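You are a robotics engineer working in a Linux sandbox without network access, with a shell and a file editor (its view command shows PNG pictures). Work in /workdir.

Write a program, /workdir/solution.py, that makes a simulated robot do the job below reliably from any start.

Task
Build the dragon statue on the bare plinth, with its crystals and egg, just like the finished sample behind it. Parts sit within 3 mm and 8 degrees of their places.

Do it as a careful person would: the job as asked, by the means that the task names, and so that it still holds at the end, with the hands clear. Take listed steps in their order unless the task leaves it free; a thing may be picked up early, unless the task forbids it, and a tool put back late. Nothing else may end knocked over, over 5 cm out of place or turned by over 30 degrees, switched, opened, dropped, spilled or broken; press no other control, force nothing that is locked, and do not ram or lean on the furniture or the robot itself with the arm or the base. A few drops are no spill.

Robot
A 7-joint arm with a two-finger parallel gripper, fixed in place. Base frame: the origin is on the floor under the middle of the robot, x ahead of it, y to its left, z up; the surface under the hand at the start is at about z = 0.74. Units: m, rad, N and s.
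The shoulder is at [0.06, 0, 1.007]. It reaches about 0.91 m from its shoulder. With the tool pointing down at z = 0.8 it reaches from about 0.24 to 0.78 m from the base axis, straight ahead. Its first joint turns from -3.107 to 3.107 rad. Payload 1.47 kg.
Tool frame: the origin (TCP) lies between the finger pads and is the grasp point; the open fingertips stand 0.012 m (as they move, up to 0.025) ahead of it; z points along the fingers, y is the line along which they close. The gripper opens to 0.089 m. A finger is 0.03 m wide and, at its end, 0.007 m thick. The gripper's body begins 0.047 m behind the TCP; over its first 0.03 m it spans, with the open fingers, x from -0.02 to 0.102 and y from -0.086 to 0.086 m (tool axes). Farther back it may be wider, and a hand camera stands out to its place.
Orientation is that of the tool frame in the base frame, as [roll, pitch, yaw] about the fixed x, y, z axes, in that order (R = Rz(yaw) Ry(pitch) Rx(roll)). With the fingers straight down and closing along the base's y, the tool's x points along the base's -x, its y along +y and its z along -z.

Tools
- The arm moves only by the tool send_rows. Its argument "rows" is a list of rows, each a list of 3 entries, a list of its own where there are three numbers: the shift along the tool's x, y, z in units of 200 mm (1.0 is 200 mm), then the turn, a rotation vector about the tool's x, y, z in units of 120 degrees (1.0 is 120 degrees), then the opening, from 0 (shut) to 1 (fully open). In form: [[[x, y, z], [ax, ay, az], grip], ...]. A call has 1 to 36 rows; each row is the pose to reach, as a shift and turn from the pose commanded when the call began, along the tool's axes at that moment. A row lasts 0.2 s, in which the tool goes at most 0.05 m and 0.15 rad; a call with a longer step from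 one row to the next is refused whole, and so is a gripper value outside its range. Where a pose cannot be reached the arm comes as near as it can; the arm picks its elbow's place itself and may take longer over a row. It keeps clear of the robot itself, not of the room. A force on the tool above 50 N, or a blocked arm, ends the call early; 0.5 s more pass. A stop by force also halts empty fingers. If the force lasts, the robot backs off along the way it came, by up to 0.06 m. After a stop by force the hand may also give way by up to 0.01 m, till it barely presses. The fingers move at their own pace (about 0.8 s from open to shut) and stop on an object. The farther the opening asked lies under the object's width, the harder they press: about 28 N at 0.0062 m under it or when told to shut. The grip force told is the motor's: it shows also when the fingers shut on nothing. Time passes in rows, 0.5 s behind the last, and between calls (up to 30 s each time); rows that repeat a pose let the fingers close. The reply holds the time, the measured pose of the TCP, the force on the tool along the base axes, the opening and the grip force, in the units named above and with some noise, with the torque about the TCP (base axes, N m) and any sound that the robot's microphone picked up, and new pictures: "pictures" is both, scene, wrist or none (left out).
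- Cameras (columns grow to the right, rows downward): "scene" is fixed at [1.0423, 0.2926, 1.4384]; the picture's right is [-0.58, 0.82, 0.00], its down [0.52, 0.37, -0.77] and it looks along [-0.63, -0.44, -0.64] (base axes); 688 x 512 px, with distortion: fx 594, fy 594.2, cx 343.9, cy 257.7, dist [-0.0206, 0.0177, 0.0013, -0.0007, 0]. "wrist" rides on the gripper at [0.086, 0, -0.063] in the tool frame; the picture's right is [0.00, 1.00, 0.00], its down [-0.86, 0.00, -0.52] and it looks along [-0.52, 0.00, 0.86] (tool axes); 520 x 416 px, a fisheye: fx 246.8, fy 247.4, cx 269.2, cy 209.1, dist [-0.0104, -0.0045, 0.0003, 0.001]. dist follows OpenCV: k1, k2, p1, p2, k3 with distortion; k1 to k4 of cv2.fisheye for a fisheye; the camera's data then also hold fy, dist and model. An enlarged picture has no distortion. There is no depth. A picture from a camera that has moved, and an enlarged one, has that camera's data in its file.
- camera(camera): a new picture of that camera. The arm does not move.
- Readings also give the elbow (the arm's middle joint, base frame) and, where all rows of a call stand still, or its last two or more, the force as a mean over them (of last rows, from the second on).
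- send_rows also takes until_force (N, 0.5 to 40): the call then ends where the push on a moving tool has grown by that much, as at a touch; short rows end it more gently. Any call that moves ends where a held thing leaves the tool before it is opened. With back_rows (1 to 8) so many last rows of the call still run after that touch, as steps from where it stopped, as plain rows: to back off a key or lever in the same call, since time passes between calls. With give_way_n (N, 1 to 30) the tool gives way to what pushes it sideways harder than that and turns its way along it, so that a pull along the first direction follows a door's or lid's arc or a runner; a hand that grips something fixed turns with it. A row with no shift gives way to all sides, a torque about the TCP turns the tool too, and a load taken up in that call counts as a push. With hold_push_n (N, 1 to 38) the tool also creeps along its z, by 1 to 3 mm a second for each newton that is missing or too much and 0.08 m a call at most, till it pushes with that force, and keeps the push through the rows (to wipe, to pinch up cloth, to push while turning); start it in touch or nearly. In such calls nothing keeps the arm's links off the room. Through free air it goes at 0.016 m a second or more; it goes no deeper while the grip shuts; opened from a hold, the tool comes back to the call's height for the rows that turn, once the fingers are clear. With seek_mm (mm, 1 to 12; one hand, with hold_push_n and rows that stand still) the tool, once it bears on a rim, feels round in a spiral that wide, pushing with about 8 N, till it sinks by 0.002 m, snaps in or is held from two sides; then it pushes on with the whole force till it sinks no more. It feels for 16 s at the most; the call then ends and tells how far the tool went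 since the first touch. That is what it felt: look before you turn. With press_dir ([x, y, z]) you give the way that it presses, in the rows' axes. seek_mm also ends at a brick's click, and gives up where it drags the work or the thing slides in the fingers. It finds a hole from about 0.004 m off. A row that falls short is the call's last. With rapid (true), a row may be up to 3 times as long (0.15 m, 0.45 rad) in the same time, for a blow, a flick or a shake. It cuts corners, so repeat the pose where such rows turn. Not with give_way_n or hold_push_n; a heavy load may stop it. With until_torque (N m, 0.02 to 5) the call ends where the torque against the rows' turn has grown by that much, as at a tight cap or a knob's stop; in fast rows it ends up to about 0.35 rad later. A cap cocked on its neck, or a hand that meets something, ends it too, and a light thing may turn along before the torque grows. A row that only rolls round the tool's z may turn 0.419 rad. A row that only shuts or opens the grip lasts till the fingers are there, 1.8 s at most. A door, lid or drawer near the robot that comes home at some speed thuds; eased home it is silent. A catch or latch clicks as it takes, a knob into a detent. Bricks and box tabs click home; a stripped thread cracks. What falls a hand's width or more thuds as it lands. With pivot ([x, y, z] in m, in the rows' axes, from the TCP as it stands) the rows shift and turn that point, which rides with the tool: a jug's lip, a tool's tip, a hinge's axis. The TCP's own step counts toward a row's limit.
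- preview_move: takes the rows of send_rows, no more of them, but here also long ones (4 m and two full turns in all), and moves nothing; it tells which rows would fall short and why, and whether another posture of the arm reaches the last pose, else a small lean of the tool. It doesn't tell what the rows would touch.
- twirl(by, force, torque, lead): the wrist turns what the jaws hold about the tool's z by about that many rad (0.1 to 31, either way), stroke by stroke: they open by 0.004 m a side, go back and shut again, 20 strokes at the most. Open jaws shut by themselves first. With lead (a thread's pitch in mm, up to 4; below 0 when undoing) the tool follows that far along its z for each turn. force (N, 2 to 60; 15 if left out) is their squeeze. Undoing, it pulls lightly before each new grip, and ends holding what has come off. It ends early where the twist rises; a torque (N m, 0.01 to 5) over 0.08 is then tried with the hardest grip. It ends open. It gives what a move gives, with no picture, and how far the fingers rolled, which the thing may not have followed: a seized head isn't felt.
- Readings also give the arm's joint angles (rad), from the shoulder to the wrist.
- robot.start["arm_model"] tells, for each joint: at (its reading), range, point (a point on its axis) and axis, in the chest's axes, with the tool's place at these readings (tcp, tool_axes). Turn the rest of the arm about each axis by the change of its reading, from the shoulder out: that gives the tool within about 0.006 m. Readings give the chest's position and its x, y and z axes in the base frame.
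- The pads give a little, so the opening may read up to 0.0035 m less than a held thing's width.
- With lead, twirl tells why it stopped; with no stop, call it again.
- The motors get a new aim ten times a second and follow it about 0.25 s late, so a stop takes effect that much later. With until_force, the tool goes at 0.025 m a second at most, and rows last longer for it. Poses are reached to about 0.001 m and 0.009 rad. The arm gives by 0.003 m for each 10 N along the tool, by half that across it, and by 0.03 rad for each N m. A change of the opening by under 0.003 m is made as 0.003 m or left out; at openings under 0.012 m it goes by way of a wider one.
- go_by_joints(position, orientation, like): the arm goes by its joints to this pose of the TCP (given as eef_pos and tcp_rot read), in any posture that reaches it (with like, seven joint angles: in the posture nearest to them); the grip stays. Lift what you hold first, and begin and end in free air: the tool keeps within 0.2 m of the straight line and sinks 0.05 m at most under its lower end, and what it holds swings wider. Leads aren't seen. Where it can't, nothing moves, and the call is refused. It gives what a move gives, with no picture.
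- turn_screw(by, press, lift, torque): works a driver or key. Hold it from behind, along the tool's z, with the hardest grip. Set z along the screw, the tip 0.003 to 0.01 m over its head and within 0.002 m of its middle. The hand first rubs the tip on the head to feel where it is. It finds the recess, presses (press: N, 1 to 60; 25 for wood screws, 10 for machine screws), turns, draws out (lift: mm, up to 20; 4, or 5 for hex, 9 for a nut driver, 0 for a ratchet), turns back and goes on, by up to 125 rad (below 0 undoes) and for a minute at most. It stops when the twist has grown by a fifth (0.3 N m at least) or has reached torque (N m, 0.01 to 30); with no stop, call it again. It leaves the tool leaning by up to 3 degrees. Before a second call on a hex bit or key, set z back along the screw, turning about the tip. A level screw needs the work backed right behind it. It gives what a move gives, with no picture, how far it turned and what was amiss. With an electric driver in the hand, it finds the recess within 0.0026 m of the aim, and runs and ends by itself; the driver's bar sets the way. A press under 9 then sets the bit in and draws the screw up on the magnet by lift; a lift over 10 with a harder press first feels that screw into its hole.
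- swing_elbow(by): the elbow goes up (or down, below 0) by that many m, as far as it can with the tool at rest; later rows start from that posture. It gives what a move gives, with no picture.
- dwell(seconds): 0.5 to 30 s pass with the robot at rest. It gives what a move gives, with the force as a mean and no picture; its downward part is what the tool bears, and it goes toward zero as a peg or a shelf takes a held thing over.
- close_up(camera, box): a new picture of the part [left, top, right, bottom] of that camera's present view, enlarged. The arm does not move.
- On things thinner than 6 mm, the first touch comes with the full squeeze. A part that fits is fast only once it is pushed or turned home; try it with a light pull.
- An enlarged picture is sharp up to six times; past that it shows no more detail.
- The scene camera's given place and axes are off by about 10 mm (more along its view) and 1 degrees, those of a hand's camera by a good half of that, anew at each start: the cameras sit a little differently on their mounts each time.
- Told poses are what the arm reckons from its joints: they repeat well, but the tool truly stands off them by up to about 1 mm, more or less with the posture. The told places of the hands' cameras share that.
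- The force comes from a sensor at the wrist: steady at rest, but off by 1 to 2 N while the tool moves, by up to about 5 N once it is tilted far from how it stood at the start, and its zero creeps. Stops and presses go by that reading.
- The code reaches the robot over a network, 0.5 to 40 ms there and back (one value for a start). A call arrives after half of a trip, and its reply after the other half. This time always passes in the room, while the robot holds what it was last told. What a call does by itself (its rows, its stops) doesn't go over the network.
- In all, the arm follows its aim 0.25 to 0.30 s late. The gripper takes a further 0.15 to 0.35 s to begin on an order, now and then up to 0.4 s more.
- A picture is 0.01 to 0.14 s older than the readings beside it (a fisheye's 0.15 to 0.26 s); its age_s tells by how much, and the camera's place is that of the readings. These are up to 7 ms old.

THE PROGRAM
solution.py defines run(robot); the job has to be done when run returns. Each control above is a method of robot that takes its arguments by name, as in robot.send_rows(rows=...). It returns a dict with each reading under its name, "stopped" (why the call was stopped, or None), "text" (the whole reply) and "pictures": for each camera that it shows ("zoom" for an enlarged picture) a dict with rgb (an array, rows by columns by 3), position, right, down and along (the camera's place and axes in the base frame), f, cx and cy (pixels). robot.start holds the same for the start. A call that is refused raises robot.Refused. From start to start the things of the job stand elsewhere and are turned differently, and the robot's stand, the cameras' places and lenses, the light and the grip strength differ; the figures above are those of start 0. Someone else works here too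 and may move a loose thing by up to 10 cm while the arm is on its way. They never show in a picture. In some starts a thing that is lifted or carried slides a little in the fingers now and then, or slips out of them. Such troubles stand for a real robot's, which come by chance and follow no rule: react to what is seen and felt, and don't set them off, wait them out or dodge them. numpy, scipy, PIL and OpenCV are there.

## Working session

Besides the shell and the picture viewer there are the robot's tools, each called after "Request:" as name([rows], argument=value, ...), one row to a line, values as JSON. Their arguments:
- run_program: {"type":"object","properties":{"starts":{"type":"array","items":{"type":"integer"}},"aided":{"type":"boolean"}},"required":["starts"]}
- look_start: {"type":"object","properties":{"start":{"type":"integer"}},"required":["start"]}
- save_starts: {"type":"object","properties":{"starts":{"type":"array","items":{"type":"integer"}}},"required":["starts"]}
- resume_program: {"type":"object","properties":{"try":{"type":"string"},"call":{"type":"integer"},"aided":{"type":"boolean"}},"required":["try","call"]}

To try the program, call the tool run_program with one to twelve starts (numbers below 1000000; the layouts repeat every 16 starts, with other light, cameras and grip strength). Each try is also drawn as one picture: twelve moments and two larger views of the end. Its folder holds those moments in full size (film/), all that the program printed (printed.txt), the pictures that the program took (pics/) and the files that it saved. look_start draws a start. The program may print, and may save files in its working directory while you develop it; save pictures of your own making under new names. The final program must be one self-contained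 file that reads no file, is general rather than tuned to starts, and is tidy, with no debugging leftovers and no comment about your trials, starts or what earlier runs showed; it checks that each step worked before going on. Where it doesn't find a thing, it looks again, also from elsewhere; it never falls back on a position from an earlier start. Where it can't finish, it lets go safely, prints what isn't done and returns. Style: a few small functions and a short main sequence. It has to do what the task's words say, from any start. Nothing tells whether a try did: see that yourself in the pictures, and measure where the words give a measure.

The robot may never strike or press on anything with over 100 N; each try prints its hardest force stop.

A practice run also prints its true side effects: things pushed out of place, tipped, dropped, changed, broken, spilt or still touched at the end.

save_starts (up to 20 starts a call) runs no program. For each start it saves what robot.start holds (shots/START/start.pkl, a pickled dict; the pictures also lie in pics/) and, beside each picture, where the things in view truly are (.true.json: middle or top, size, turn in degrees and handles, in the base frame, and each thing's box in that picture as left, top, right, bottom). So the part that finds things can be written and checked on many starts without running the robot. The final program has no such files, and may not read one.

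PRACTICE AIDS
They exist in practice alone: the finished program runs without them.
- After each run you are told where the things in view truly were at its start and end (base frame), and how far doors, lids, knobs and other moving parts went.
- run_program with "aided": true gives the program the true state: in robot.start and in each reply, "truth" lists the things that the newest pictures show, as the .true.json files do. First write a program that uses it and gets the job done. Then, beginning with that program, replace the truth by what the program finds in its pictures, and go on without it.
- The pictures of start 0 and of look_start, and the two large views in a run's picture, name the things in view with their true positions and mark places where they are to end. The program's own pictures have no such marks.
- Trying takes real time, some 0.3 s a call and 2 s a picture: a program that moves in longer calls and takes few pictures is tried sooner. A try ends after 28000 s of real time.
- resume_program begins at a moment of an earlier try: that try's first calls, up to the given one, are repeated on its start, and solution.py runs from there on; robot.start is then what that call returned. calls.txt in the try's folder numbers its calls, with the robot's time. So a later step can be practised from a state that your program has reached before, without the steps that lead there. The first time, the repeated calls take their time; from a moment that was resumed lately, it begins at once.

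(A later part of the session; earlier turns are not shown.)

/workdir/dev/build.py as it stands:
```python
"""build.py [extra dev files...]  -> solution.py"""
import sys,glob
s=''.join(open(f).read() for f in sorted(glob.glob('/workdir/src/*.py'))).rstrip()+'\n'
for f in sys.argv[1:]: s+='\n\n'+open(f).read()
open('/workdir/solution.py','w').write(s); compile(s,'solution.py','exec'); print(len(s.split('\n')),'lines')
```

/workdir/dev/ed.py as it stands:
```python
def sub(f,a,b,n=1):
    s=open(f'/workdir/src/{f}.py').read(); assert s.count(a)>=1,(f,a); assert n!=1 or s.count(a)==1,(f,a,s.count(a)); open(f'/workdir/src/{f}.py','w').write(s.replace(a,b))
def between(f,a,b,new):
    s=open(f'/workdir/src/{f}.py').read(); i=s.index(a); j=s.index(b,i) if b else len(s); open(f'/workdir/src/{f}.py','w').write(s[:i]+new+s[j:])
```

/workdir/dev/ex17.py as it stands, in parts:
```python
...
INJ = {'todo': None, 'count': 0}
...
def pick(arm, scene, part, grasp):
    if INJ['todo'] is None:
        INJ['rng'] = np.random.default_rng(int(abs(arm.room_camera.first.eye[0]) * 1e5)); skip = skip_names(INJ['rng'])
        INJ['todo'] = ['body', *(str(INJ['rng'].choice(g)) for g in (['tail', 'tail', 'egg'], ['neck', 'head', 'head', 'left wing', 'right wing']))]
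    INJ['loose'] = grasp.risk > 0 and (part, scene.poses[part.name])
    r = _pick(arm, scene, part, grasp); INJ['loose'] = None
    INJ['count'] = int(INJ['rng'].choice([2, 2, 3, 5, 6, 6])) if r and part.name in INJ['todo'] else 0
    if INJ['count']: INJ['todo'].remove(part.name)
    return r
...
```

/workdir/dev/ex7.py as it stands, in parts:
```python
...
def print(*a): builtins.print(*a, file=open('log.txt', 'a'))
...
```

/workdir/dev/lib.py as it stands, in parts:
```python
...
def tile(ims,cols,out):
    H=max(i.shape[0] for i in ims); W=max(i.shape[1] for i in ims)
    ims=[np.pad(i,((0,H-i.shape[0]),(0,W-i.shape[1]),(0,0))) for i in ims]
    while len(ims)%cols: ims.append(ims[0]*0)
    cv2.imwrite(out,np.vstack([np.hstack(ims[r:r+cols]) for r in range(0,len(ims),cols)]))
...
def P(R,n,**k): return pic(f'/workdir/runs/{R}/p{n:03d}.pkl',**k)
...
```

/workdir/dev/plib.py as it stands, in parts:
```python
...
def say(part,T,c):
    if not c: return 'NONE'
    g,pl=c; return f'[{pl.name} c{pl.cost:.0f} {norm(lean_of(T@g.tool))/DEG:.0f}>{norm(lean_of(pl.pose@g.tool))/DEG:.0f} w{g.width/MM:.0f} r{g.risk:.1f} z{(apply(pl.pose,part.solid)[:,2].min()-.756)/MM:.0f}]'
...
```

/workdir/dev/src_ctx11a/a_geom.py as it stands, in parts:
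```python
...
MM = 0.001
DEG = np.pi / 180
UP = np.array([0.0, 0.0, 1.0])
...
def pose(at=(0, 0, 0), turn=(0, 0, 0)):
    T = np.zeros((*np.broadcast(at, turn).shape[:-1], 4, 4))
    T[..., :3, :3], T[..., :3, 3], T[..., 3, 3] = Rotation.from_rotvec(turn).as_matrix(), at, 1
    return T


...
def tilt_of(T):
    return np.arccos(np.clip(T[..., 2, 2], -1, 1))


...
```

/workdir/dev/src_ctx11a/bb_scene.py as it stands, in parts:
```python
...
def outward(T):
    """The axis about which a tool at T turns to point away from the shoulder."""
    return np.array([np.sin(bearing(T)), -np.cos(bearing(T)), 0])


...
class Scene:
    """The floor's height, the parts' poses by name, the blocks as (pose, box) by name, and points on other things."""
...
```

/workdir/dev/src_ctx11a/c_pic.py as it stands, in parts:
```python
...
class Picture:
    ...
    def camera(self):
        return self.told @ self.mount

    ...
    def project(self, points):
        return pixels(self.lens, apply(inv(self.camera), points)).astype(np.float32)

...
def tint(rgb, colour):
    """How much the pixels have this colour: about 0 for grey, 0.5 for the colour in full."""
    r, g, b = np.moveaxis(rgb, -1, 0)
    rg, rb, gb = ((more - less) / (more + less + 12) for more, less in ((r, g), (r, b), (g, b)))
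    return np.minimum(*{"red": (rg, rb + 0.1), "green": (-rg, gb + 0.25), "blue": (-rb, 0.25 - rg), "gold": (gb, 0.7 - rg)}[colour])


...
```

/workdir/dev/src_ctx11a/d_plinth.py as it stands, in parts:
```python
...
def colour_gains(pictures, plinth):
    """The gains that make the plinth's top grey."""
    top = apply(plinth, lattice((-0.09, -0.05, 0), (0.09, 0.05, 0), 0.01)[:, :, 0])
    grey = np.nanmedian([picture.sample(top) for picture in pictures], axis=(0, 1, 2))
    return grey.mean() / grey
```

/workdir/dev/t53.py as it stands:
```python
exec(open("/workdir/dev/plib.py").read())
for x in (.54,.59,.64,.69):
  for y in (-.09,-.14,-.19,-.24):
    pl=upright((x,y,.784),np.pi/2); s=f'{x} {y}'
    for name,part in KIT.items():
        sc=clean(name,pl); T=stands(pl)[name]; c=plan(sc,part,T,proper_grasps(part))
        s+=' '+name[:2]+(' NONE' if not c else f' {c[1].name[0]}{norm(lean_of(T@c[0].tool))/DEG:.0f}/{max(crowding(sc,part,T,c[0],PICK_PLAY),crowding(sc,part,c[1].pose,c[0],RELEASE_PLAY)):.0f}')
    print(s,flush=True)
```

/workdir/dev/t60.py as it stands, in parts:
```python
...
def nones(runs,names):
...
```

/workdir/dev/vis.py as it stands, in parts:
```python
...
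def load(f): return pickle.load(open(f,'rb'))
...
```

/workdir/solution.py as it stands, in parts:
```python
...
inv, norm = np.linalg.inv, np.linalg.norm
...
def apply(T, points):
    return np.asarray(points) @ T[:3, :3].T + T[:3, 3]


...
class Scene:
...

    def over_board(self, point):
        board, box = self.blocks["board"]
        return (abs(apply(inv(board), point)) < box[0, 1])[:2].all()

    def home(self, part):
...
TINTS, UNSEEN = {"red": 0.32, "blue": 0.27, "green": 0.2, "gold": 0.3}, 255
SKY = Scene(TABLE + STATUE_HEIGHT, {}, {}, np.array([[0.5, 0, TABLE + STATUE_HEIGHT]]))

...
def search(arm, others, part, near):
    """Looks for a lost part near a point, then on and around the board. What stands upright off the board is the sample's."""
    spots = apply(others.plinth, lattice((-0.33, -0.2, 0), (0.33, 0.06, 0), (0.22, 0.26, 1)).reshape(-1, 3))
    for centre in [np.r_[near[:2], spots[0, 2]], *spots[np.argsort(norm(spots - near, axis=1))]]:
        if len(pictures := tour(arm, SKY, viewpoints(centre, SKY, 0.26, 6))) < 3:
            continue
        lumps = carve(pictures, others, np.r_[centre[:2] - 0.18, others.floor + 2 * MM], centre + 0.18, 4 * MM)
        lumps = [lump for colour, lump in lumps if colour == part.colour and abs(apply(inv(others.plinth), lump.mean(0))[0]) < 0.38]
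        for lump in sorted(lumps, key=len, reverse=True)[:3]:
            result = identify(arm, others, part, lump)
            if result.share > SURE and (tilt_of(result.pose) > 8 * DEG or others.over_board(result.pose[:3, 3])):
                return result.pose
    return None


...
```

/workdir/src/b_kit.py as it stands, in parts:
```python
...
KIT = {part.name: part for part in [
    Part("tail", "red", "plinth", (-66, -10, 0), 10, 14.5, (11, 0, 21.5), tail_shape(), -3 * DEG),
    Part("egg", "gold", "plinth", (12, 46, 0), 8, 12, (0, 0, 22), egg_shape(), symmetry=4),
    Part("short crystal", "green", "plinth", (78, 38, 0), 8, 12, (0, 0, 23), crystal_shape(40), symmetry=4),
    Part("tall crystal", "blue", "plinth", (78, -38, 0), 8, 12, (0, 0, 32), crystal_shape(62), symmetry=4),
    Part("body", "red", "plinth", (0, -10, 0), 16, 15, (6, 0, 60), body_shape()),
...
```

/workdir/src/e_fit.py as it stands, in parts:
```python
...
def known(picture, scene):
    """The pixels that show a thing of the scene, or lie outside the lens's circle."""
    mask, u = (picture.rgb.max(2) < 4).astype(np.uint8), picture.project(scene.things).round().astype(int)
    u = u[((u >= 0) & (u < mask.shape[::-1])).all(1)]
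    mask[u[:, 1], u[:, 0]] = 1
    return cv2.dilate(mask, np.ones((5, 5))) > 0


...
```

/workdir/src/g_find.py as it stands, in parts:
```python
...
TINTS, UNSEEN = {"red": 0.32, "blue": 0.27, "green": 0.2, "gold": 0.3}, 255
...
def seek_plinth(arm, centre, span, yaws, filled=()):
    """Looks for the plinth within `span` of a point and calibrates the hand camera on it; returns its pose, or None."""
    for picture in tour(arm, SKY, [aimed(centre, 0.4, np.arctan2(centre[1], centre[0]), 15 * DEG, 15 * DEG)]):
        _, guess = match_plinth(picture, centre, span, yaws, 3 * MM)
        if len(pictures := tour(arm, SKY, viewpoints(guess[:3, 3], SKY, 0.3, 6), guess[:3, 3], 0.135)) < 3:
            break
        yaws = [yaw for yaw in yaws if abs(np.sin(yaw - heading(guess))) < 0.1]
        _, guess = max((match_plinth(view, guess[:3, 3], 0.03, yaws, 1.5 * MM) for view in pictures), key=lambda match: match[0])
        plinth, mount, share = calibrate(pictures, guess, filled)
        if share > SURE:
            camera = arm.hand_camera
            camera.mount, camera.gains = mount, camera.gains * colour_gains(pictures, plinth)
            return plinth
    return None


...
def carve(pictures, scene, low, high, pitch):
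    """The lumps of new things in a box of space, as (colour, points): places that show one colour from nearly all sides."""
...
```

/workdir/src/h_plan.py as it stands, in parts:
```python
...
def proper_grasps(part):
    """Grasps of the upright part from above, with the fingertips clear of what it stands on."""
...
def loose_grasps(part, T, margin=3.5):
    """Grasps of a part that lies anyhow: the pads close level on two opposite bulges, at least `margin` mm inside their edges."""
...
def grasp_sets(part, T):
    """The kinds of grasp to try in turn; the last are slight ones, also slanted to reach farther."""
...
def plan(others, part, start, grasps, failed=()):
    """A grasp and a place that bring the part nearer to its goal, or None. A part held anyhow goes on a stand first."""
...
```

View /workdir/v/a.png

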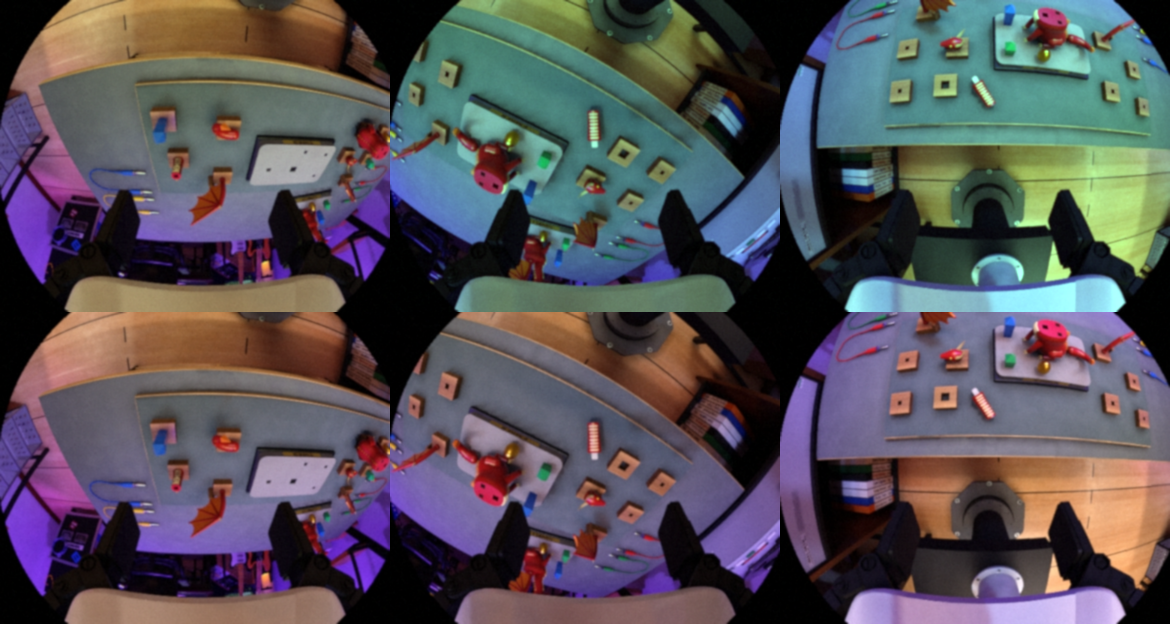

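```bash
cd /workdir && cat > /tmp/e5.py <<'EOF'
exec(open('/workdir/dev/ed.py').read())
sub('g_find','''            camera = arm.hand_camera
            camera.mount, camera.gains = mount, camera.gains * colour_gains(pictures, plinth)
''','''            if not filled:
                arm.hand_camera.mount, arm.hand_camera.gains = mount, arm.hand_camera.gains * colour_gains(pictures, plinth)
''')
sub('g_find','within `span` of a point and calibrates the hand camera on it;','within `span` of a point, and calibrates the hand camera if it is bare;')
EOF
python3 /tmp/e5.py; cat > /tmp/v1.py <<'EOF'
exec(open('/workdir/dev/plib.py').read())
R='027_start115'; d=NS(**load('runs/'+R+'/k028_identify.pkl')); sc=Scene(**d.others)
c=np.array([.463,.05,.77]); ims=[]
for a in (294,300):
  pics=[P(R,n,gains=np.array([.98,1.1,.93])) for n in range(a,a+6)]
  for K in (0,5,9):
    def colour_map(picture, scene):
        masks=[(tint(picture.rgb, colour) > TINTS[colour]).astype(np.uint8) for colour in TINTS]
        if K: masks=[cv2.morphologyEx(m,cv2.MORPH_CLOSE,np.ones((K,K))) for m in masks]
        labels = np.max([number * m for number, m in enumerate(masks, 1)], axis=0).astype(np.uint8)
        return np.where(known(picture, scene), UNSEEN, cv2.dilate(labels, np.ones((2, 2))))
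    L=carve(pics,sc,np.r_[c[:2]-.18,.742],c+.18,4*MM); print(K,[(col,len(l),(l.mean(0)/MM).round()) for col,l in L])
    for p in pics*(a==294):
        u=p.project(c).astype(int); m=colour_map(p,sc); pal=np.zeros((256,3),np.uint8); pal[1:5]=[(0,0,255),(255,0,0),(0,255,0),(0,200,255)]; pal[255]=128
        im=pal[m] if K!=5 else np.clip(p.rgb[...,::-1],0,255).astype(np.uint8)
        ims.append(cv2.resize(np.pad(im,((40,40),(40,40),(0,0)))[u[1]:u[1]+80,u[0]:u[0]+80],(160,160),interpolation=0))
tile(ims,6,'v/a.png')
EOF
python3 /tmp/v1.py
```

```text
0 [('red', 93, array([477.,  48., 754.]))]
5 [('red', 96, array([477.,  48., 754.]))]
9 [('red', 107, array([478.,  47., 755.])), ('red', 32, array([287., 195., 867.]))]
0 [('red', 33, array([295., 198., 754.])), ('red', 167, array([475.,  37., 756.])), ('red', 54, array([325., 223., 833.])), ('red', 102, array([305., 189., 850.])), ('red', 26, array([290., 221., 838.])), ('red', 171, array([317., 131., 919.]))]
5 [('red', 58, array([297., 198., 758.])), ('red', 172, array([474.,  37., 756.])), ('red', 27, array([324., 168., 819.])), ('red', 69, array([326., 222., 837.])), ('red', 126, array([303., 190., 849.])), ('red', 27, array([290., 221., 838.])), ('red', 221, array([318., 130., 920.]))]
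9 [('red', 83, array([298., 197., 759.])), ('red', 181, array([474.,  37., 756.])), ('red', 32, array([323., 168., 818.])), ('red', 71, array([326., 222., 836.])), ('red', 201, array([300., 191., 848.])), ('red', 29, array([290., 221., 838.])), ('red', 240, array([316., 130., 920.]))]
```

View /workdir/v/a.png

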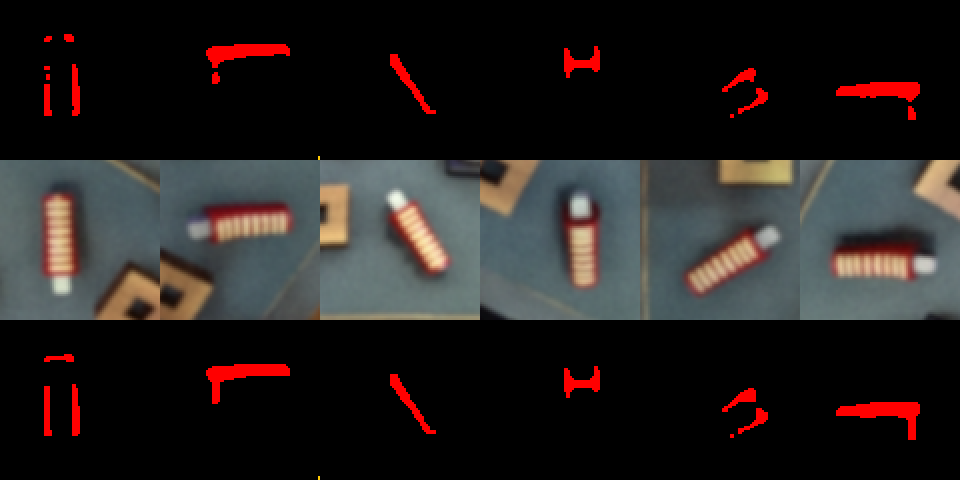

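```bash
cd /workdir && cat > /tmp/e6.py <<'EOF'
exec(open('/workdir/dev/ed.py').read())
sub('g_find','''        lumps = [lump for colour, lump in lumps if colour == part.colour and abs(apply(inv(others.plinth), lump.mean(0))[0]) < 0.38]
''','''        lumps = [lump for colour, lump in lumps if colour == part.colour and others.over_board(lump.mean(0), AROUND_BOARD)]
''')
sub('bb_scene','''    def over_board(self, point):
        board, box = self.blocks["board"]
        return (abs(apply(inv(board), point)) < box[0, 1])[:2].all()
''','''    def over_board(self, point, margins=0):
        board, box = self.blocks["board"]
        return (apply(inv(board), point)[:2] * [[-1], [1]] < box[0, 1, :2] + margins).all()
''')
sub('g_find','SKY = Scene(','AROUND_BOARD = np.array([[0.04, 0.25], [0.04, 0.04]])\nSKY = Scene(')
EOF
python3 /tmp/e6.py && python3 - <<'EOF'
s=open('/workdir/dev/ex17.py').read()
s=s.replace("['body', *(str(INJ['rng'].choice(g)) for g in (['tail', 'tail', 'egg'], ['neck', 'head', 'head', 'left wing', 'right wing']))]","['left wing', 'right wing', str(INJ['rng'].choice(['body', 'neck']))]")
open('/workdir/dev/ex18.py','w').write(s)
EOF
grep -c "'left wing', 'right wing', str" dev/ex18.py; python3 dev/t53.py; python3 dev/t60.py '027*' wing; python3 dev/build.py dev/hooks.py dev/ex13.py dev/ex18.py; python3 -m pyflakes solution.py 2>&1 | head
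```

```text
1
0.54 -0.09 ta g0/0 eg g0/0 sh g0/0 ta g0/0 bo g0/0 ne g0/0 ri g0/0 le g0/8 he g0/1
0.54 -0.14 ta g0/0 eg g0/0 sh g0/0 ta g0/0 bo g0/0 ne g0/0 ri g0/0 le g0/8 he g0/1
0.54 -0.19 ta g0/0 eg g0/0 sh g0/0 ta g0/0 bo g0/0 ne g0/0 ri g0/0 le g0/8 he g0/1
0.54 -0.24 ta g0/0 eg g0/0 sh g0/0 ta g0/0 bo g0/0 ne g0/0 ri g0/0 le g0/8 he g0/1
0.59 -0.09 ta g0/0 eg g0/0 sh g0/0 ta g0/0 bo g0/0 ne g0/0 ri g0/0 le g0/8 he g0/1
0.59 -0.14 ta g0/0 eg g0/0 sh g0/0 ta g0/0 bo g0/0 ne g0/0 ri g0/0 le g0/8 he g0/1
0.59 -0.19 ta g0/0 eg g0/0 sh g0/0 ta g0/0 bo g0/0 ne g0/0 ri g0/0 le g0/8 he g0/1
0.59 -0.24 ta g0/0 eg g0/0 sh g0/0 ta g0/0 bo g0/0 ne g8/0 ri g5/0 le g0/8 he g0/1
0.64 -0.09 ta g0/0 eg g0/0 sh g0/0 ta g0/0 bo g0/0 ne g0/0 ri g0/0 le g2/7 he g0/1
0.64 -0.14 ta g0/0 eg g0/0 sh g0/0 ta g0/0 bo g0/0 ne g0/0 ri g5/0 le g2/7 he g0/1
0.64 -0.19 ta g0/0 eg g0/0 sh g0/0 ta g0/0 bo g0/0 ne g8/0 ri g10/0 le g2/7 he g0/1
0.64 -0.24 ta g0/0 eg g0/0 sh g0/0 ta g2/0 bo g0/0 ne g18/0 ri g15/0 le g2/7 he g0/1
0.69 -0.09 ta g0/0 eg g0/0 sh g0/0 ta g0/0 bo g0/0 ne g2/0 ri g10/0 le g12/8 he g0/1
0.69 -0.14 ta g0/0 eg g0/0 sh g0/0 ta g0/0 bo g0/0 ne g10/0 ri g15/0 le g10/8 he g0/1
0.69 -0.19 ta g0/0 eg g0/0 sh g0/0 ta g2/0 bo g0/0 ne g20/0 ri g23/0 le g8/8 he g0/1
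0.69 -0.24 ta g0/0 eg g0/0 sh g0/0 ta g12/0 bo g0/0 ne g30/0 ri g28/0 le g8/8 he g0/1
tart111 41 right wing [ 594.92 -313.43  769.89] 70/-43 yaw 45
   set 0 46 reach 10 free 0 fits 10 uncrowded/60 0 NONE
   set 1 100 reach 23 free 0 fits 23 uncrowded/60 0 NONE
   set 2 80 reach 24 free 0 fits 24 uncrowded/60 0 NONE
   set 3 90 reach 26 free 0 fits 26 uncrowded/60 0 NONE
tart113 55 left wing [ 759.22 -202.09  750.11] 96/72 yaw 20
   set 0 1324 reach 116 free 0 fits 112 uncrowded/60 0 NONE
   set 1 2502 reach 282 free 0 fits 264 uncrowded/60 0 NONE
   set 2 490 reach 2 free 0 fits 2 uncrowded/60 0 NONE
   set 3 98 reach 0 free 0 fits 0 uncrowded/60 0 NONE
tart117 54 right wing [ 692.21 -361.62  823.07] 69/31 yaw 63
   set 0 2810 reach 1044 free 736 fits 1027 uncrowded/60 41 [board c54 18>21 w11 r2.8 z6]
   set 1 3482 reach 1284 free 919 fits 1248 uncrowded/60 44 [board c58 9>25 w15 r3.9 z11]
   set 2 2218 reach 932 free 650 fits 932 uncrowded/60 45 [board c53 8>23 w15 r3.6 z1]
   set 3 1418 reach 612 free 405 fits 612 uncrowded/60 53 NONE
tart117 98 right wing [ 687.04 -462.03  752.44] 43/111 yaw -164
   set 0 28 reach 0 free 0 fits 0 uncrowded/60 0 NONE
   set 1 108 reach 4 free 0 fits 0 uncrowded/60 0 NONE
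   set 2 150 reach 0 free 0 fits 0 uncrowded/60 0 NONE
   set 3 200 reach 0 free 0 fits 0 uncrowded/60 0 NONE
1805 lines
python3.13: No module named pyflakes
```

```bash
cd /workdir && cat > /tmp/t.py <<'EOF'
__name__='x'
exec(open("/workdir/dev/t60.py").read())
for R,k,d in nones('02[5-7]*',['wing','tail','egg']):
    part,others,T=KIT[d.part],Scene(**d.others),d.start; s=f'{R[-7:]} {k} {d.part}'
    for turn in np.radians([(25,0,0),(-25,0,0),(0,25,0),(0,-25,0)]):
        G=loose_grasps(part,pose(turn=turn)@T,1.5); s+=f' {len(G)} '+say(part,T,plan(others,part,T,G))
    print(s,flush=True)
EOF
timeout 570 python3 /tmp/t.py
```

```text
start80 10 egg 16712 NONE 16186 NONE 15774 NONE 15582 NONE
start81 18 tail 2422 [board c21 52>57 w13 r8.5 z26] 5856 [board c21 46>63 w11 r8.1 z26] 2164 [board c18 61>64 w10 r8.6 z26] 12774 [board c40 19>13 w13 r8.9 z26]
start82 10 tail 3366 [board c23 34>63 w11 r8.3 z37] 9338 [board c41 4>3 w12 r8.1 z27] 2960 [board c20 50>54 w12 r11.0 z27] 2544 [board c40 4>7 w24 r6.2 z27]
start83 8 tail 3906 NONE 1808 NONE 6428 [board c21 29>63 w11 r7.9 z28] 3412 [board c21 34>63 w11 r9.2 z28]
start84 5 tail 3082 NONE 7336 [board c43 28>5 w13 r10.2 z27] 8918 [board c44 25>0 w38 r12.1 z27] 1064 [board c21 52>32 w13 r11.8 z27]
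start85 10 egg 15976 NONE 14102 [board c12 35>19 w26 r9.4 z28] 14330 NONE 16036 NONE
start86 25 egg 13912 NONE 16912 NONE 13828 NONE 16670 NONE
start92 26 egg 16050 NONE 14760 NONE 16496 NONE 13538 NONE
tart111 41 right wing 208 NONE 4000 [board c20 14>20 w73 r16.4 z18] 70 NONE 3516 NONE
tart112 6 egg 13846 NONE 14132 NONE 16636 NONE 16890 NONE
tart112 20 egg 14986 NONE 16060 NONE 15502 NONE 16576 NONE
tart113 55 left wing 556 NONE 4994 NONE 80 NONE 2568 NONE
tart117 54 right wing 914 [board c55 42>50 w16 r3.9 z1] 500 [board c57 23>0 w14 r4.4 z11] 654 NONE 382 [board c22 42>63 w15 r5.8 z24]
tart117 98 right wing 188 NONE 140 NONE 216 NONE 2124 NONE
```

```bash
cd /workdir && cat > /tmp/e7.py <<'EOF'
exec(open('/workdir/dev/ed.py').read())
between('h_plan','def grasp_sets','def strain','''def grasp_sets(part, T):
    """The kinds of grasp to try in turn; the last are slight ones, also slanted to reach farther or to get past something."""
    if tilt_of(T) < 25 * DEG:
        yield proper_grasps(part)
    yield loose_grasps(part, T)
    for sideways, away in np.radians([(0, 0), (0, 8), (0, 16), (25, 0), (-25, 0), (0, 28), (0, -25)]):
        yield loose_grasps(part, pose(turn=sideways * np.cross(UP, outward(T)) - away * outward(T)) @ T, 1.5)


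''')
EOF
python3 /tmp/e7.py; python3 dev/build.py dev/hooks.py dev/ex13.py dev/ex18.py; python3 -c "import solution"
```

```text
1805 lines
```

Request:
run_program(starts=[120,121,122,123,124,125,126,127,128,129], aided=true)

```text
start 120: the program ran to its end; ended at 698 s after 427 calls; force stops 0; side effects: none; picture: runs/029_start120/film.png
truly, at the start (base frame, m): dragon body middle [0.535, 0.012, 0.803], turned -90.0 degrees; dragon tail middle [0.533, -0.369, 0.793], turned -90.0 degrees; tall crystal middle [0.53, -0.48, 0.799], turned -90.0 degrees; short crystal middle [0.63, 0.1, 0.788], turned -90.0 degrees; dragon egg middle [0.53, 0.105, 0.785], turned -90.0 degrees; right dragon wing middle [0.711, -0.396, 0.817], turned -90.0 degrees; left dragon wing middle [0.713, 0.034, 0.817], turned -90.0 degrees; dragon neck middle [0.628, -0.46, 0.792], turned 0.0 degrees; dragon head middle [0.62, -0.005, 0.79], turned -90.0 degrees; reel deck rewind button middle [0.44, 0.475, 0.894], slid to -0.0 (shut 0.0, open 0.002); reel deck wind button middle [0.482, 0.475, 0.894], slid to -0.0 (shut 0.0, open 0.002); reel deck play button middle [0.524, 0.475, 0.894], slid to -0.0 (shut 0.0, open 0.002); reel deck speed knob middle [0.195, 0.475, 0.9], turned to 0.0 degrees (shut 0.0, open 60.0); reel deck stop button middle [0.566, 0.475, 0.894], slid to -0.0 (shut 0.0, open 0.002); reel deck zero button middle [0.608, 0.475, 0.894], slid to -0.0 (shut 0.0, open 0.002); reel deck power switch middle [0.135, 0.475, 0.903], turned to -0.0 degrees (shut 0.0, open 44.0)
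truly, at the end (base frame, m): dragon body middle [0.609, -0.219, 0.826], turned -61.0 degrees; dragon tail middle [0.633, -0.265, 0.803], turned -90.0 degrees; tall crystal middle [0.678, -0.112, 0.809], turned -90.0 degrees; short crystal middle [0.602, -0.112, 0.798], turned -90.0 degrees; dragon egg middle [0.594, -0.178, 0.795], turned -90.0 degrees; right dragon wing middle [0.712, -0.396, 0.817], turned -90.0 degrees; left dragon wing middle [0.713, 0.034, 0.817], turned -90.0 degrees; dragon neck middle [0.628, -0.46, 0.792], turned 0.0 degrees; dragon head middle [0.62, -0.004, 0.79], turned -90.0 degrees; bare dragon plinth middle [0.64, -0.19, 0.77], turned -90.0 degrees; figurine board middle [0.62, -0.19, 0.764], turned -90.0 degrees; sample dragon statue middle [0.913, -0.028, 0.841], turned -84.0 degrees; red patch plug middle [0.702, 0.214, 0.747], turned 180.0 degrees; red patch plug middle [0.788, 0.214, 0.747], turned 180.0 degrees; green patch plug middle [0.827, 0.214, 0.747], turned -180.0 degrees; red patch lead middle [0.745, 0.32, 0.743]
truly, parts that move: reel deck rewind button slides from 0 (shut) to 2 (open) mm: -0 at the start, -0 to -0 on the way, -0 at the end; reel deck wind button slides from 0 (shut) to 2 (open) mm: -0 at the start, -0 to -0 on the way, -0 at the end; reel deck play button slides from 0 (shut) to 2 (open) mm: -0 at the start, -0 to -0 on the way, -0 at the end; reel deck speed knob turns from 0 (shut) to 60 (open) degrees: 0 at the start, 0 to 0 on the way, 0 at the end; reel deck stop button slides from 0 (shut) to 2 (open) mm: -0 at the start, -0 to -0 on the way, -0 at the end; reel deck zero button slides from 0 (shut) to 2 (open) mm: -0 at the start, -0 to -0 on the way, -0 at the end; reel deck power switch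 turns from 0 (shut) to 44 (open) degrees: -0 at the start, -0 to -0 on the way, -0 at the end

start 121: the program ran to its end; ended at 689 s after 429 calls; force stops 0; side effects: none; picture: runs/029_start121/film.png
truly, at the start (base frame, m): dragon body middle [0.585, 0.012, 0.803], turned -90.0 degrees; dragon tail middle [0.583, -0.369, 0.793], turned -90.0 degrees; tall crystal middle [0.58, -0.48, 0.799], turned -90.0 degrees; short crystal middle [0.68, 0.1, 0.788], turned -90.0 degrees; dragon egg middle [0.58, 0.105, 0.785], turned -90.0 degrees; right dragon wing middle [0.761, -0.396, 0.817], turned -90.0 degrees; left dragon wing middle [0.763, 0.034, 0.817], turned -90.0 degrees; dragon neck middle [0.678, -0.46, 0.792], turned 0.0 degrees; dragon head middle [0.67, -0.005, 0.79], turned -90.0 degrees; bare dragon plinth middle [0.69, -0.19, 0.77], turned -90.0 degrees; figurine board middle [0.67, -0.19, 0.764], turned -90.0 degrees
truly, at the end (base frame, m): dragon body middle [0.671, -0.167, 0.824], turned -47.0 degrees; dragon tail middle [0.683, -0.265, 0.803], turned -90.0 degrees; tall crystal middle [0.728, -0.113, 0.809], turned -91.0 degrees; short crystal middle [0.652, -0.112, 0.798], turned -91.0 degrees; dragon egg middle [0.644, -0.179, 0.795], turned -90.0 degrees; right dragon wing middle [0.762, -0.396, 0.817], turned -90.0 degrees; left dragon wing middle [0.763, 0.034, 0.817], turned -90.0 degrees; dragon neck middle [0.678, -0.46, 0.792], turned 0.0 degrees; dragon head middle [0.67, -0.005, 0.79], turned -90.0 degrees; bare dragon plinth middle [0.69, -0.19, 0.77], turned -90.0 degrees; figurine board middle [0.67, -0.19, 0.764], turned -90.0 degrees
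truly, parts that move: reel deck zero button slides from 0 (shut) to 2 (open) mm: -0 at the start, -0 to -0 on the way, -0 at the end; reel deck stop button slides from 0 (shut) to 2 (open) mm: -0 at the start, -0 to -0 on the way, -0 at the end; reel deck play button slides from 0 (shut) to 2 (open) mm: -0 at the start, -0 to -0 on the way, -0 at the end; reel deck wind button slides from 0 (shut) to 2 (open) mm: -0 at the start, -0 to -0 on the way, -0 at the end; reel deck rewind button slides from 0 (shut) to 2 (open) mm: -0 at the start, -0 to -0 on the way, -0 at the end

start 122: the program ran to its end; ended at 661 s after 417 calls; force stops 0; side effects: none; picture: runs/029_start122/film.png
truly, at the start (base frame, m): dragon body middle [0.535, 0.062, 0.803], turned -90.0 degrees; dragon tail middle [0.533, -0.319, 0.793], turned -90.0 degrees; tall crystal middle [0.53, -0.43, 0.799], turned -90.0 degrees; short crystal middle [0.63, 0.15, 0.788], turned -90.0 degrees; dragon egg middle [0.53, 0.155, 0.785], turned -90.0 degrees; right dragon wing middle [0.711, -0.346, 0.817], turned -90.0 degrees; left dragon wing middle [0.714, 0.084, 0.817], turned -90.0 degrees; dragon neck middle [0.628, -0.41, 0.792], turned 0.0 degrees; dragon head middle [0.62, 0.045, 0.79], turned -90.0 degrees; bare dragon plinth middle [0.64, -0.14, 0.77], turned -90.0 degrees; figurine board middle [0.62, -0.14, 0.764], turned -90.0 degrees
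truly, at the end (base frame, m): dragon body middle [0.678, -0.004, 0.788], turned -108.0 degrees; dragon tail middle [0.633, -0.217, 0.803], turned -90.0 degrees; tall crystal middle [0.678, -0.063, 0.809], turned -90.0 degrees; short crystal middle [0.602, -0.063, 0.798], turned -90.0 degrees; dragon egg middle [0.594, -0.129, 0.795], turned -90.0 degrees; right dragon wing middle [0.712, -0.346, 0.817], turned -90.0 degrees; left dragon wing middle [0.713, 0.084, 0.817], turned -90.0 degrees; dragon neck middle [0.628, -0.41, 0.792], turned 0.0 degrees; dragon head middle [0.62, 0.045, 0.79], turned -89.0 degrees; bare dragon plinth middle [0.64, -0.141, 0.77], turned -90.0 degrees; figurine board middle [0.62, -0.14, 0.764], turned -90.0 degrees; sample dragon statue middle [0.903, 0.034, 0.841], turned -91.0 degrees; red patch plug middle [0.702, 0.264, 0.747], turned 180.0 degrees; red patch plug middle [0.788, 0.264, 0.747], turned 180.0 degrees; green patch plug middle [0.827, 0.264, 0.747], turned -180.0 degrees; green patch plug middle [0.913, 0.264, 0.747], turned 180.0 degrees
truly, parts that move: reel deck zero button slides from 0 (shut) to 2 (open) mm: -0 at the start, -0 to -0 on the way, -0 at the end; reel deck stop button slides from 0 (shut) to 2 (open) mm: -0 at the start, -0 to -0 on the way, -0 at the end; reel deck play button slides from 0 (shut) to 2 (open) mm: -0 at the start, -0 to -0 on the way, -0 at the end; reel deck wind button slides from 0 (shut) to 2 (open) mm: -0 at the start, -0 to -0 on the way, -0 at the end

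start 123: the program ran to its end; ended at 782 s after 509 calls; force stops 0; side effects: none; picture: runs/029_start123/film.png
truly, at the start (base frame, m): dragon body middle [0.485, 0.012, 0.803], turned -90.0 degrees; dragon tail middle [0.483, -0.369, 0.793], turned -90.0 degrees; tall crystal middle [0.48, -0.48, 0.799], turned -90.0 degrees; short crystal middle [0.58, 0.1, 0.788], turned -90.0 degrees; dragon egg middle [0.48, 0.105, 0.785], turned -90.0 degrees; right dragon wing middle [0.661, -0.396, 0.817], turned -90.0 degrees; left dragon wing middle [0.663, 0.034, 0.817], turned -90.0 degrees; dragon neck middle [0.578, -0.46, 0.792], turned 0.0 degrees; dragon head middle [0.57, -0.005, 0.79], turned -90.0 degrees
truly, at the end (base frame, m): dragon body middle [0.6, -0.188, 0.813], turned -90.0 degrees; dragon tail middle [0.583, -0.265, 0.803], turned -90.0 degrees; tall crystal middle [0.628, -0.112, 0.809], turned -91.0 degrees; short crystal middle [0.552, -0.112, 0.798], turned -91.0 degrees; dragon egg middle [0.544, -0.178, 0.795], turned -90.0 degrees; right dragon wing middle [0.662, -0.396, 0.817], turned -90.0 degrees; left dragon wing middle [0.663, 0.034, 0.817], turned -90.0 degrees; dragon neck middle [0.546, -0.348, 0.774], turned 86.0 degrees; dragon head middle [0.57, -0.004, 0.79], turned -90.0 degrees; bare dragon plinth middle [0.59, -0.19, 0.77], turned -90.0 degrees; figurine board middle [0.57, -0.19, 0.764], turned -90.0 degrees; red patch plug middle [0.652, 0.214, 0.747], turned 180.0 degrees; sample dragon statue middle [0.861, -0.112, 0.841], turned -105.0 degrees; red patch plug middle [0.738, 0.214, 0.747], turned 180.0 degrees
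truly, parts that move: reel deck zero button slides from 0 (shut) to 2 (open) mm: -0 at the start, -0 to -0 on the way, -0 at the end; reel deck stop button slides from 0 (shut) to 2 (open) mm: -0 at the start, -0 to -0 on the way, -0 at the end; reel deck play button slides from 0 (shut) to 2 (open) mm: -0 at the start, -0 to -0 on the way, -0 at the end; reel deck wind button slides from 0 (shut) to 2 (open) mm: -0 at the start, -0 to -0 on the way, -0 at the end; reel deck rewind button slides from 0 (shut) to 2 (open) mm: -0 at the start, -0 to -0 on the way, -0 at the end

start 124: the program ran to its end; ended at 783 s after 476 calls; force stops 0; side effects: none; picture: runs/029_start124/film.png
truly, at the start (base frame, m): dragon body middle [0.585, 0.012, 0.803], turned -90.0 degrees; dragon tail middle [0.583, -0.369, 0.793], turned -90.0 degrees; tall crystal middle [0.58, -0.48, 0.799], turned -90.0 degrees; short crystal middle [0.68, 0.1, 0.788], turned -90.0 degrees; dragon egg middle [0.58, 0.105, 0.785], turned -90.0 degrees; right dragon wing middle [0.761, -0.396, 0.817], turned -90.0 degrees; left dragon wing middle [0.763, 0.034, 0.817], turned -90.0 degrees; dragon neck middle [0.678, -0.46, 0.792], turned 0.0 degrees; dragon head middle [0.67, -0.005, 0.79], turned -90.0 degrees; reel deck rewind button middle [0.49, 0.475, 0.894], slid to -0.0 (shut 0.0, open 0.002); red patch plug middle [0.752, 0.214, 0.747], turned 180.0 degrees; reel deck wind button middle [0.532, 0.475, 0.894], slid to -0.0 (shut 0.0, open 0.002); bare dragon plinth middle [0.69, -0.19, 0.77], turned -90.0 degrees; figurine board middle [0.67, -0.19, 0.764], turned -90.0 degrees; reel deck play button middle [0.574, 0.475, 0.894], slid to -0.0 (shut 0.0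, open 0.002); reel deck stop button middle [0.616, 0.475, 0.894], slid to -0.0 (shut 0.0, open 0.002)
truly, at the end (base frame, m): dragon body middle [0.7, -0.188, 0.813], turned -90.0 degrees; dragon tail middle [0.683, -0.265, 0.803], turned -90.0 degrees; tall crystal middle [0.728, -0.113, 0.809], turned -91.0 degrees; short crystal middle [0.652, -0.112, 0.798], turned -90.0 degrees; dragon egg middle [0.644, -0.178, 0.795], turned -90.0 degrees; right dragon wing middle [0.761, -0.396, 0.817], turned -90.0 degrees; left dragon wing middle [0.763, 0.034, 0.817], turned -90.0 degrees; dragon neck middle [0.728, -0.045, 0.767], turned -179.0 degrees; dragon head middle [0.67, -0.004, 0.79], turned -89.0 degrees; bare dragon plinth middle [0.69, -0.19, 0.77], turned -90.0 degrees; figurine board middle [0.67, -0.19, 0.764], turned -90.0 degrees; sample dragon statue middle [0.936, -0.071, 0.841], turned -81.0 degrees
truly, parts that move: reel deck rewind button slides from 0 (shut) to 2 (open) mm: -0 at the start, -0 to -0 on the way, -0 at the end; reel deck wind button slides from 0 (shut) to 2 (open) mm: -0 at the start, -0 to -0 on the way, -0 at the end; reel deck play button slides from 0 (shut) to 2 (open) mm: -0 at the start, -0 to -0 on the way, -0 at the end; reel deck stop button slides from 0 (shut) to 2 (open) mm: -0 at the start, -0 to -0 on the way, -0 at the end; reel deck zero button slides from 0 (shut) to 2 (open) mm: -0 at the start, -0 to -0 on the way, -0 at the end

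start 125: the program ran to its end; ended at 759 s after 471 calls; force stops 0; side effects: none; picture: runs/029_start125/film.png
truly, at the start (base frame, m): dragon body middle [0.535, 0.012, 0.803], turned -90.0 degrees; dragon tail middle [0.533, -0.369, 0.793], turned -90.0 degrees; tall crystal middle [0.53, -0.48, 0.799], turned -90.0 degrees; short crystal middle [0.63, 0.1, 0.788], turned -90.0 degrees; dragon egg middle [0.53, 0.105, 0.785], turned -90.0 degrees; right dragon wing middle [0.712, -0.396, 0.817], turned -90.0 degrees; left dragon wing middle [0.713, 0.034, 0.817], turned -90.0 degrees; dragon neck middle [0.628, -0.46, 0.792], turned 0.0 degrees; dragon head middle [0.62, -0.004, 0.79], turned -90.0 degrees
truly, at the end (base frame, m): dragon body middle [0.649, -0.188, 0.813], turned -90.0 degrees; dragon tail middle [0.633, -0.265, 0.803], turned -90.0 degrees; tall crystal middle [0.678, -0.112, 0.809], turned -90.0 degrees; short crystal middle [0.602, -0.112, 0.798], turned -90.0 degrees; dragon egg middle [0.593, -0.178, 0.795], turned -90.0 degrees; right dragon wing middle [0.709, -0.398, 0.817], turned -88.0 degrees; left dragon wing middle [0.713, 0.034, 0.817], turned -90.0 degrees; dragon neck middle [0.758, -0.366, 0.769], turned 99.0 degrees; dragon head middle [0.62, -0.004, 0.79], turned -90.0 degrees; bare dragon plinth middle [0.64, -0.19, 0.77], turned -90.0 degrees; figurine board middle [0.62, -0.19, 0.764], turned -90.0 degrees; sample dragon statue middle [0.906, -0.017, 0.841], turned -88.0 degrees; red patch plug middle [0.702, 0.214, 0.747], turned -180.0 degrees; red patch plug middle [0.788, 0.214, 0.747], turned 180.0 degrees; green patch plug middle [0.827, 0.214, 0.747], turned -180.0 degrees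; red patch lead middle [0.745, 0.32, 0.743]
truly, parts that move: reel deck rewind button slides from 0 (shut) to 2 (open) mm: -0 at the start, -0 to -0 on the way, -0 at the end; reel deck play button slides from 0 (shut) to 2 (open) mm: -0 at the start, -0 to -0 on the way, -0 at the end; reel deck stop button slides from 0 (shut) to 2 (open) mm: -0 at the start, -0 to -0 on the way, -0 at the end; reel deck zero button slides from 0 (shut) to 2 (open) mm: -0 at the start, -0 to -0 on the way, -0 at the end

start 126: the program ran to its end; ended at 681 s after 417 calls; force stops 0; side effects: none; picture: runs/029_start126/film.png
truly, at the start (base frame, m): dragon body middle [0.585, 0.062, 0.803], turned -90.0 degrees; dragon tail middle [0.583, -0.319, 0.793], turned -90.0 degrees; tall crystal middle [0.58, -0.43, 0.799], turned -90.0 degrees; short crystal middle [0.68, 0.15, 0.788], turned -90.0 degrees; dragon egg middle [0.58, 0.155, 0.785], turned -90.0 degrees; right dragon wing middle [0.761, -0.346, 0.817], turned -90.0 degrees; left dragon wing middle [0.764, 0.084, 0.817], turned -90.0 degrees; dragon neck middle [0.678, -0.41, 0.792], turned 0.0 degrees; dragon head middle [0.67, 0.045, 0.79], turned -90.0 degrees
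truly, at the end (base frame, m): dragon body middle [0.63, 0.082, 0.792], turned -62.0 degrees; dragon tail middle [0.683, -0.216, 0.803], turned -90.0 degrees; tall crystal middle [0.728, -0.063, 0.809], turned -90.0 degrees; short crystal middle [0.652, -0.062, 0.798], turned -90.0 degrees; dragon egg middle [0.644, -0.128, 0.795], turned -90.0 degrees; right dragon wing middle [0.762, -0.346, 0.817], turned -90.0 degrees; left dragon wing middle [0.763, 0.084, 0.817], turned -90.0 degrees; dragon neck middle [0.678, -0.41, 0.792], turned 0.0 degrees; dragon head middle [0.671, 0.047, 0.791], turned -93.0 degrees; bare dragon plinth middle [0.69, -0.14, 0.77], turned -90.0 degrees; figurine board middle [0.67, -0.14, 0.764], turned -90.0 degrees; sample dragon statue middle [0.949, -0.07, 0.841], turned -105.0 degrees
truly, parts that move: reel deck play button slides from 0 (shut) to 2 (open) mm: -0 at the start, -0 to -0 on the way, -0 at the end; reel deck stop button slides from 0 (shut) to 2 (open) mm: -0 at the start, -0 to -0 on the way, -0 at the end; reel deck zero button slides from 0 (shut) to 2 (open) mm: -0 at the start, -0 to -0 on the way, -0 at the end; reel deck wind button slides from 0 (shut) to 2 (open) mm: -0 at the start, -0 to -0 on the way, -0 at the end

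start 127: the program ran to its end; ended at 698 s after 437 calls; force stops 0; side effects: none; picture: runs/029_start127/film.png
truly, at the start (base frame, m): dragon body middle [0.435, 0.012, 0.803], turned -90.0 degrees; dragon tail middle [0.433, -0.369, 0.793], turned -90.0 degrees; tall crystal middle [0.43, -0.48, 0.799], turned -90.0 degrees; short crystal middle [0.53, 0.1, 0.788], turned -90.0 degrees; dragon egg middle [0.43, 0.105, 0.785], turned -90.0 degrees; right dragon wing middle [0.612, -0.396, 0.817], turned -90.0 degrees; left dragon wing middle [0.613, 0.034, 0.817], turned -90.0 degrees; dragon neck middle [0.528, -0.46, 0.792], turned 0.0 degrees; dragon head middle [0.52, -0.004, 0.79], turned -90.0 degrees; bare dragon plinth middle [0.54, -0.19, 0.77], turned -90.0 degrees; figurine board middle [0.52, -0.19, 0.764], turned -90.0 degrees
truly, at the end (base frame, m): dragon body middle [0.599, -0.194, 0.823], turned -115.0 degrees; dragon tail middle [0.549, -0.259, 0.803], turned -102.0 degrees; tall crystal middle [0.625, -0.118, 0.809], turned -102.0 degrees; short crystal middle [0.551, -0.102, 0.798], turned -100.0 degrees; dragon egg middle [0.529, -0.165, 0.794], turned -102.0 degrees; right dragon wing middle [0.612, -0.397, 0.817], turned -90.0 degrees; left dragon wing middle [0.613, 0.033, 0.817], turned -90.0 degrees; dragon neck middle [0.528, -0.46, 0.792], turned 0.0 degrees; dragon head middle [0.52, -0.004, 0.79], turned -90.0 degrees; bare dragon plinth middle [0.572, -0.186, 0.77], turned -102.0 degrees; figurine board middle [0.52, -0.19, 0.764], turned -90.0 degrees; sample dragon statue middle [0.782, 0.028, 0.841], turned -95.0 degrees; red patch plug middle [0.602, 0.214, 0.747], turned -180.0 degrees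; red patch plug middle [0.688, 0.214, 0.747], turned 180.0 degrees; green patch plug middle [0.727, 0.214, 0.747], turned -180.0 degrees

start 128: the program ran to its end; ended at 690 s after 438 calls; force stops 0; side effects: none; picture: runs/029_start128/film.png
truly, at the start (base frame, m): dragon body middle [0.535, 0.062, 0.803], turned -90.0 degrees; dragon tail middle [0.533, -0.319, 0.793], turned -90.0 degrees; tall crystal middle [0.53, -0.43, 0.799], turned -90.0 degrees; short crystal middle [0.63, 0.15, 0.788], turned -90.0 degrees; dragon egg middle [0.53, 0.155, 0.785], turned -90.0 degrees; right dragon wing middle [0.712, -0.346, 0.817], turned -90.0 degrees; left dragon wing middle [0.713, 0.084, 0.817], turned -90.0 degrees; dragon neck middle [0.628, -0.41, 0.792], turned 0.0 degrees; dragon head middle [0.62, 0.046, 0.79], turned -90.0 degrees; bare dragon plinth middle [0.64, -0.14, 0.77], turned -90.0 degrees; figurine board middle [0.62, -0.14, 0.764], turned -90.0 degrees
truly, at the end (base frame, m): dragon body middle [0.888, -0.212, 0.771], turned 86.0 degrees; dragon tail middle [0.633, -0.215, 0.803], turned -90.0 degrees; tall crystal middle [0.679, -0.062, 0.809], turned -90.0 degrees; short crystal middle [0.603, -0.062, 0.798], turned -90.0 degrees; dragon egg middle [0.595, -0.128, 0.795], turned -89.0 degrees; right dragon wing middle [0.712, -0.346, 0.817], turned -90.0 degrees; left dragon wing middle [0.713, 0.084, 0.817], turned -90.0 degrees; dragon neck middle [0.628, -0.41, 0.792], turned 0.0 degrees; dragon head middle [0.62, 0.046, 0.79], turned -90.0 degrees; bare dragon plinth middle [0.64, -0.14, 0.77], turned -90.0 degrees; figurine board middle [0.62, -0.14, 0.764], turned -90.0 degrees; sample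 dragon statue middle [0.908, 0.025, 0.841], turned -105.0 degrees; red patch plug middle [0.702, 0.264, 0.747], turned -180.0 degrees; red patch plug middle [0.788, 0.264, 0.747], turned 180.0 degrees; green patch plug middle [0.827, 0.264, 0.747], turned -180.0 degrees; green patch plug middle [0.913, 0.264, 0.747], turned 180.0 degrees
truly, parts that move: reel deck play button slides from 0 (shut) to 2 (open) mm: -0 at the start, -0 to -0 on the way, -0 at the end; reel deck stop button slides from 0 (shut) to 2 (open) mm: -0 at the start, -0 to -0 on the way, -0 at the end; reel deck zero button slides from 0 (shut) to 2 (open) mm: -0 at the start, -0 to -0 on the way, -0 at the end

start 129: the program ran to its end; ended at 682 s after 431 calls; force stops 0; side effects: none; picture: runs/029_start129/film.png
truly, at the start (base frame, m): dragon body middle [0.485, 0.012, 0.803], turned -90.0 degrees; dragon tail middle [0.483, -0.369, 0.793], turned -90.0 degrees; tall crystal middle [0.48, -0.48, 0.799], turned -90.0 degrees; short crystal middle [0.58, 0.1, 0.788], turned -90.0 degrees; dragon egg middle [0.48, 0.105, 0.785], turned -90.0 degrees; right dragon wing middle [0.662, -0.396, 0.817], turned -90.0 degrees; left dragon wing middle [0.663, 0.034, 0.817], turned -90.0 degrees; dragon neck middle [0.578, -0.46, 0.792], turned 0.0 degrees; dragon head middle [0.57, -0.004, 0.79], turned -90.0 degrees; bare dragon plinth middle [0.59, -0.19, 0.77], turned -90.0 degrees; figurine board middle [0.57, -0.19, 0.764], turned -90.0 degrees
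truly, at the end (base frame, m): dragon body middle [0.693, -0.031, 0.787], turned -133.0 degrees; dragon tail middle [0.584, -0.266, 0.803], turned -90.0 degrees; tall crystal middle [0.629, -0.112, 0.809], turned -90.0 degrees; short crystal middle [0.553, -0.112, 0.798], turned -90.0 degrees; dragon egg middle [0.545, -0.178, 0.795], turned -90.0 degrees; right dragon wing middle [0.662, -0.396, 0.817], turned -90.0 degrees; left dragon wing middle [0.663, 0.034, 0.817], turned -90.0 degrees; dragon neck middle [0.578, -0.46, 0.792], turned 0.0 degrees; dragon head middle [0.569, 0.004, 0.794], turned -90.0 degrees; bare dragon plinth middle [0.59, -0.19, 0.77], turned -90.0 degrees; figurine board middle [0.57, -0.19, 0.764], turned -90.0 degrees; red patch plug middle [0.652, 0.214, 0.747], turned -180.0 degrees; sample dragon statue middle [0.853, -0.076, 0.841], turned -80.0 degrees; red patch plug middle [0.738, 0.214, 0.747], turned 180.0 degrees
truly, parts that move: reel deck zero button slides from 0 (shut) to 2 (open) mm: -0 at the start, -0 to -0 on the way, -0 at the end; reel deck stop button slides from 0 (shut) to 2 (open) mm: -0 at the start, -0 to -0 on the way, -0 at the end
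```

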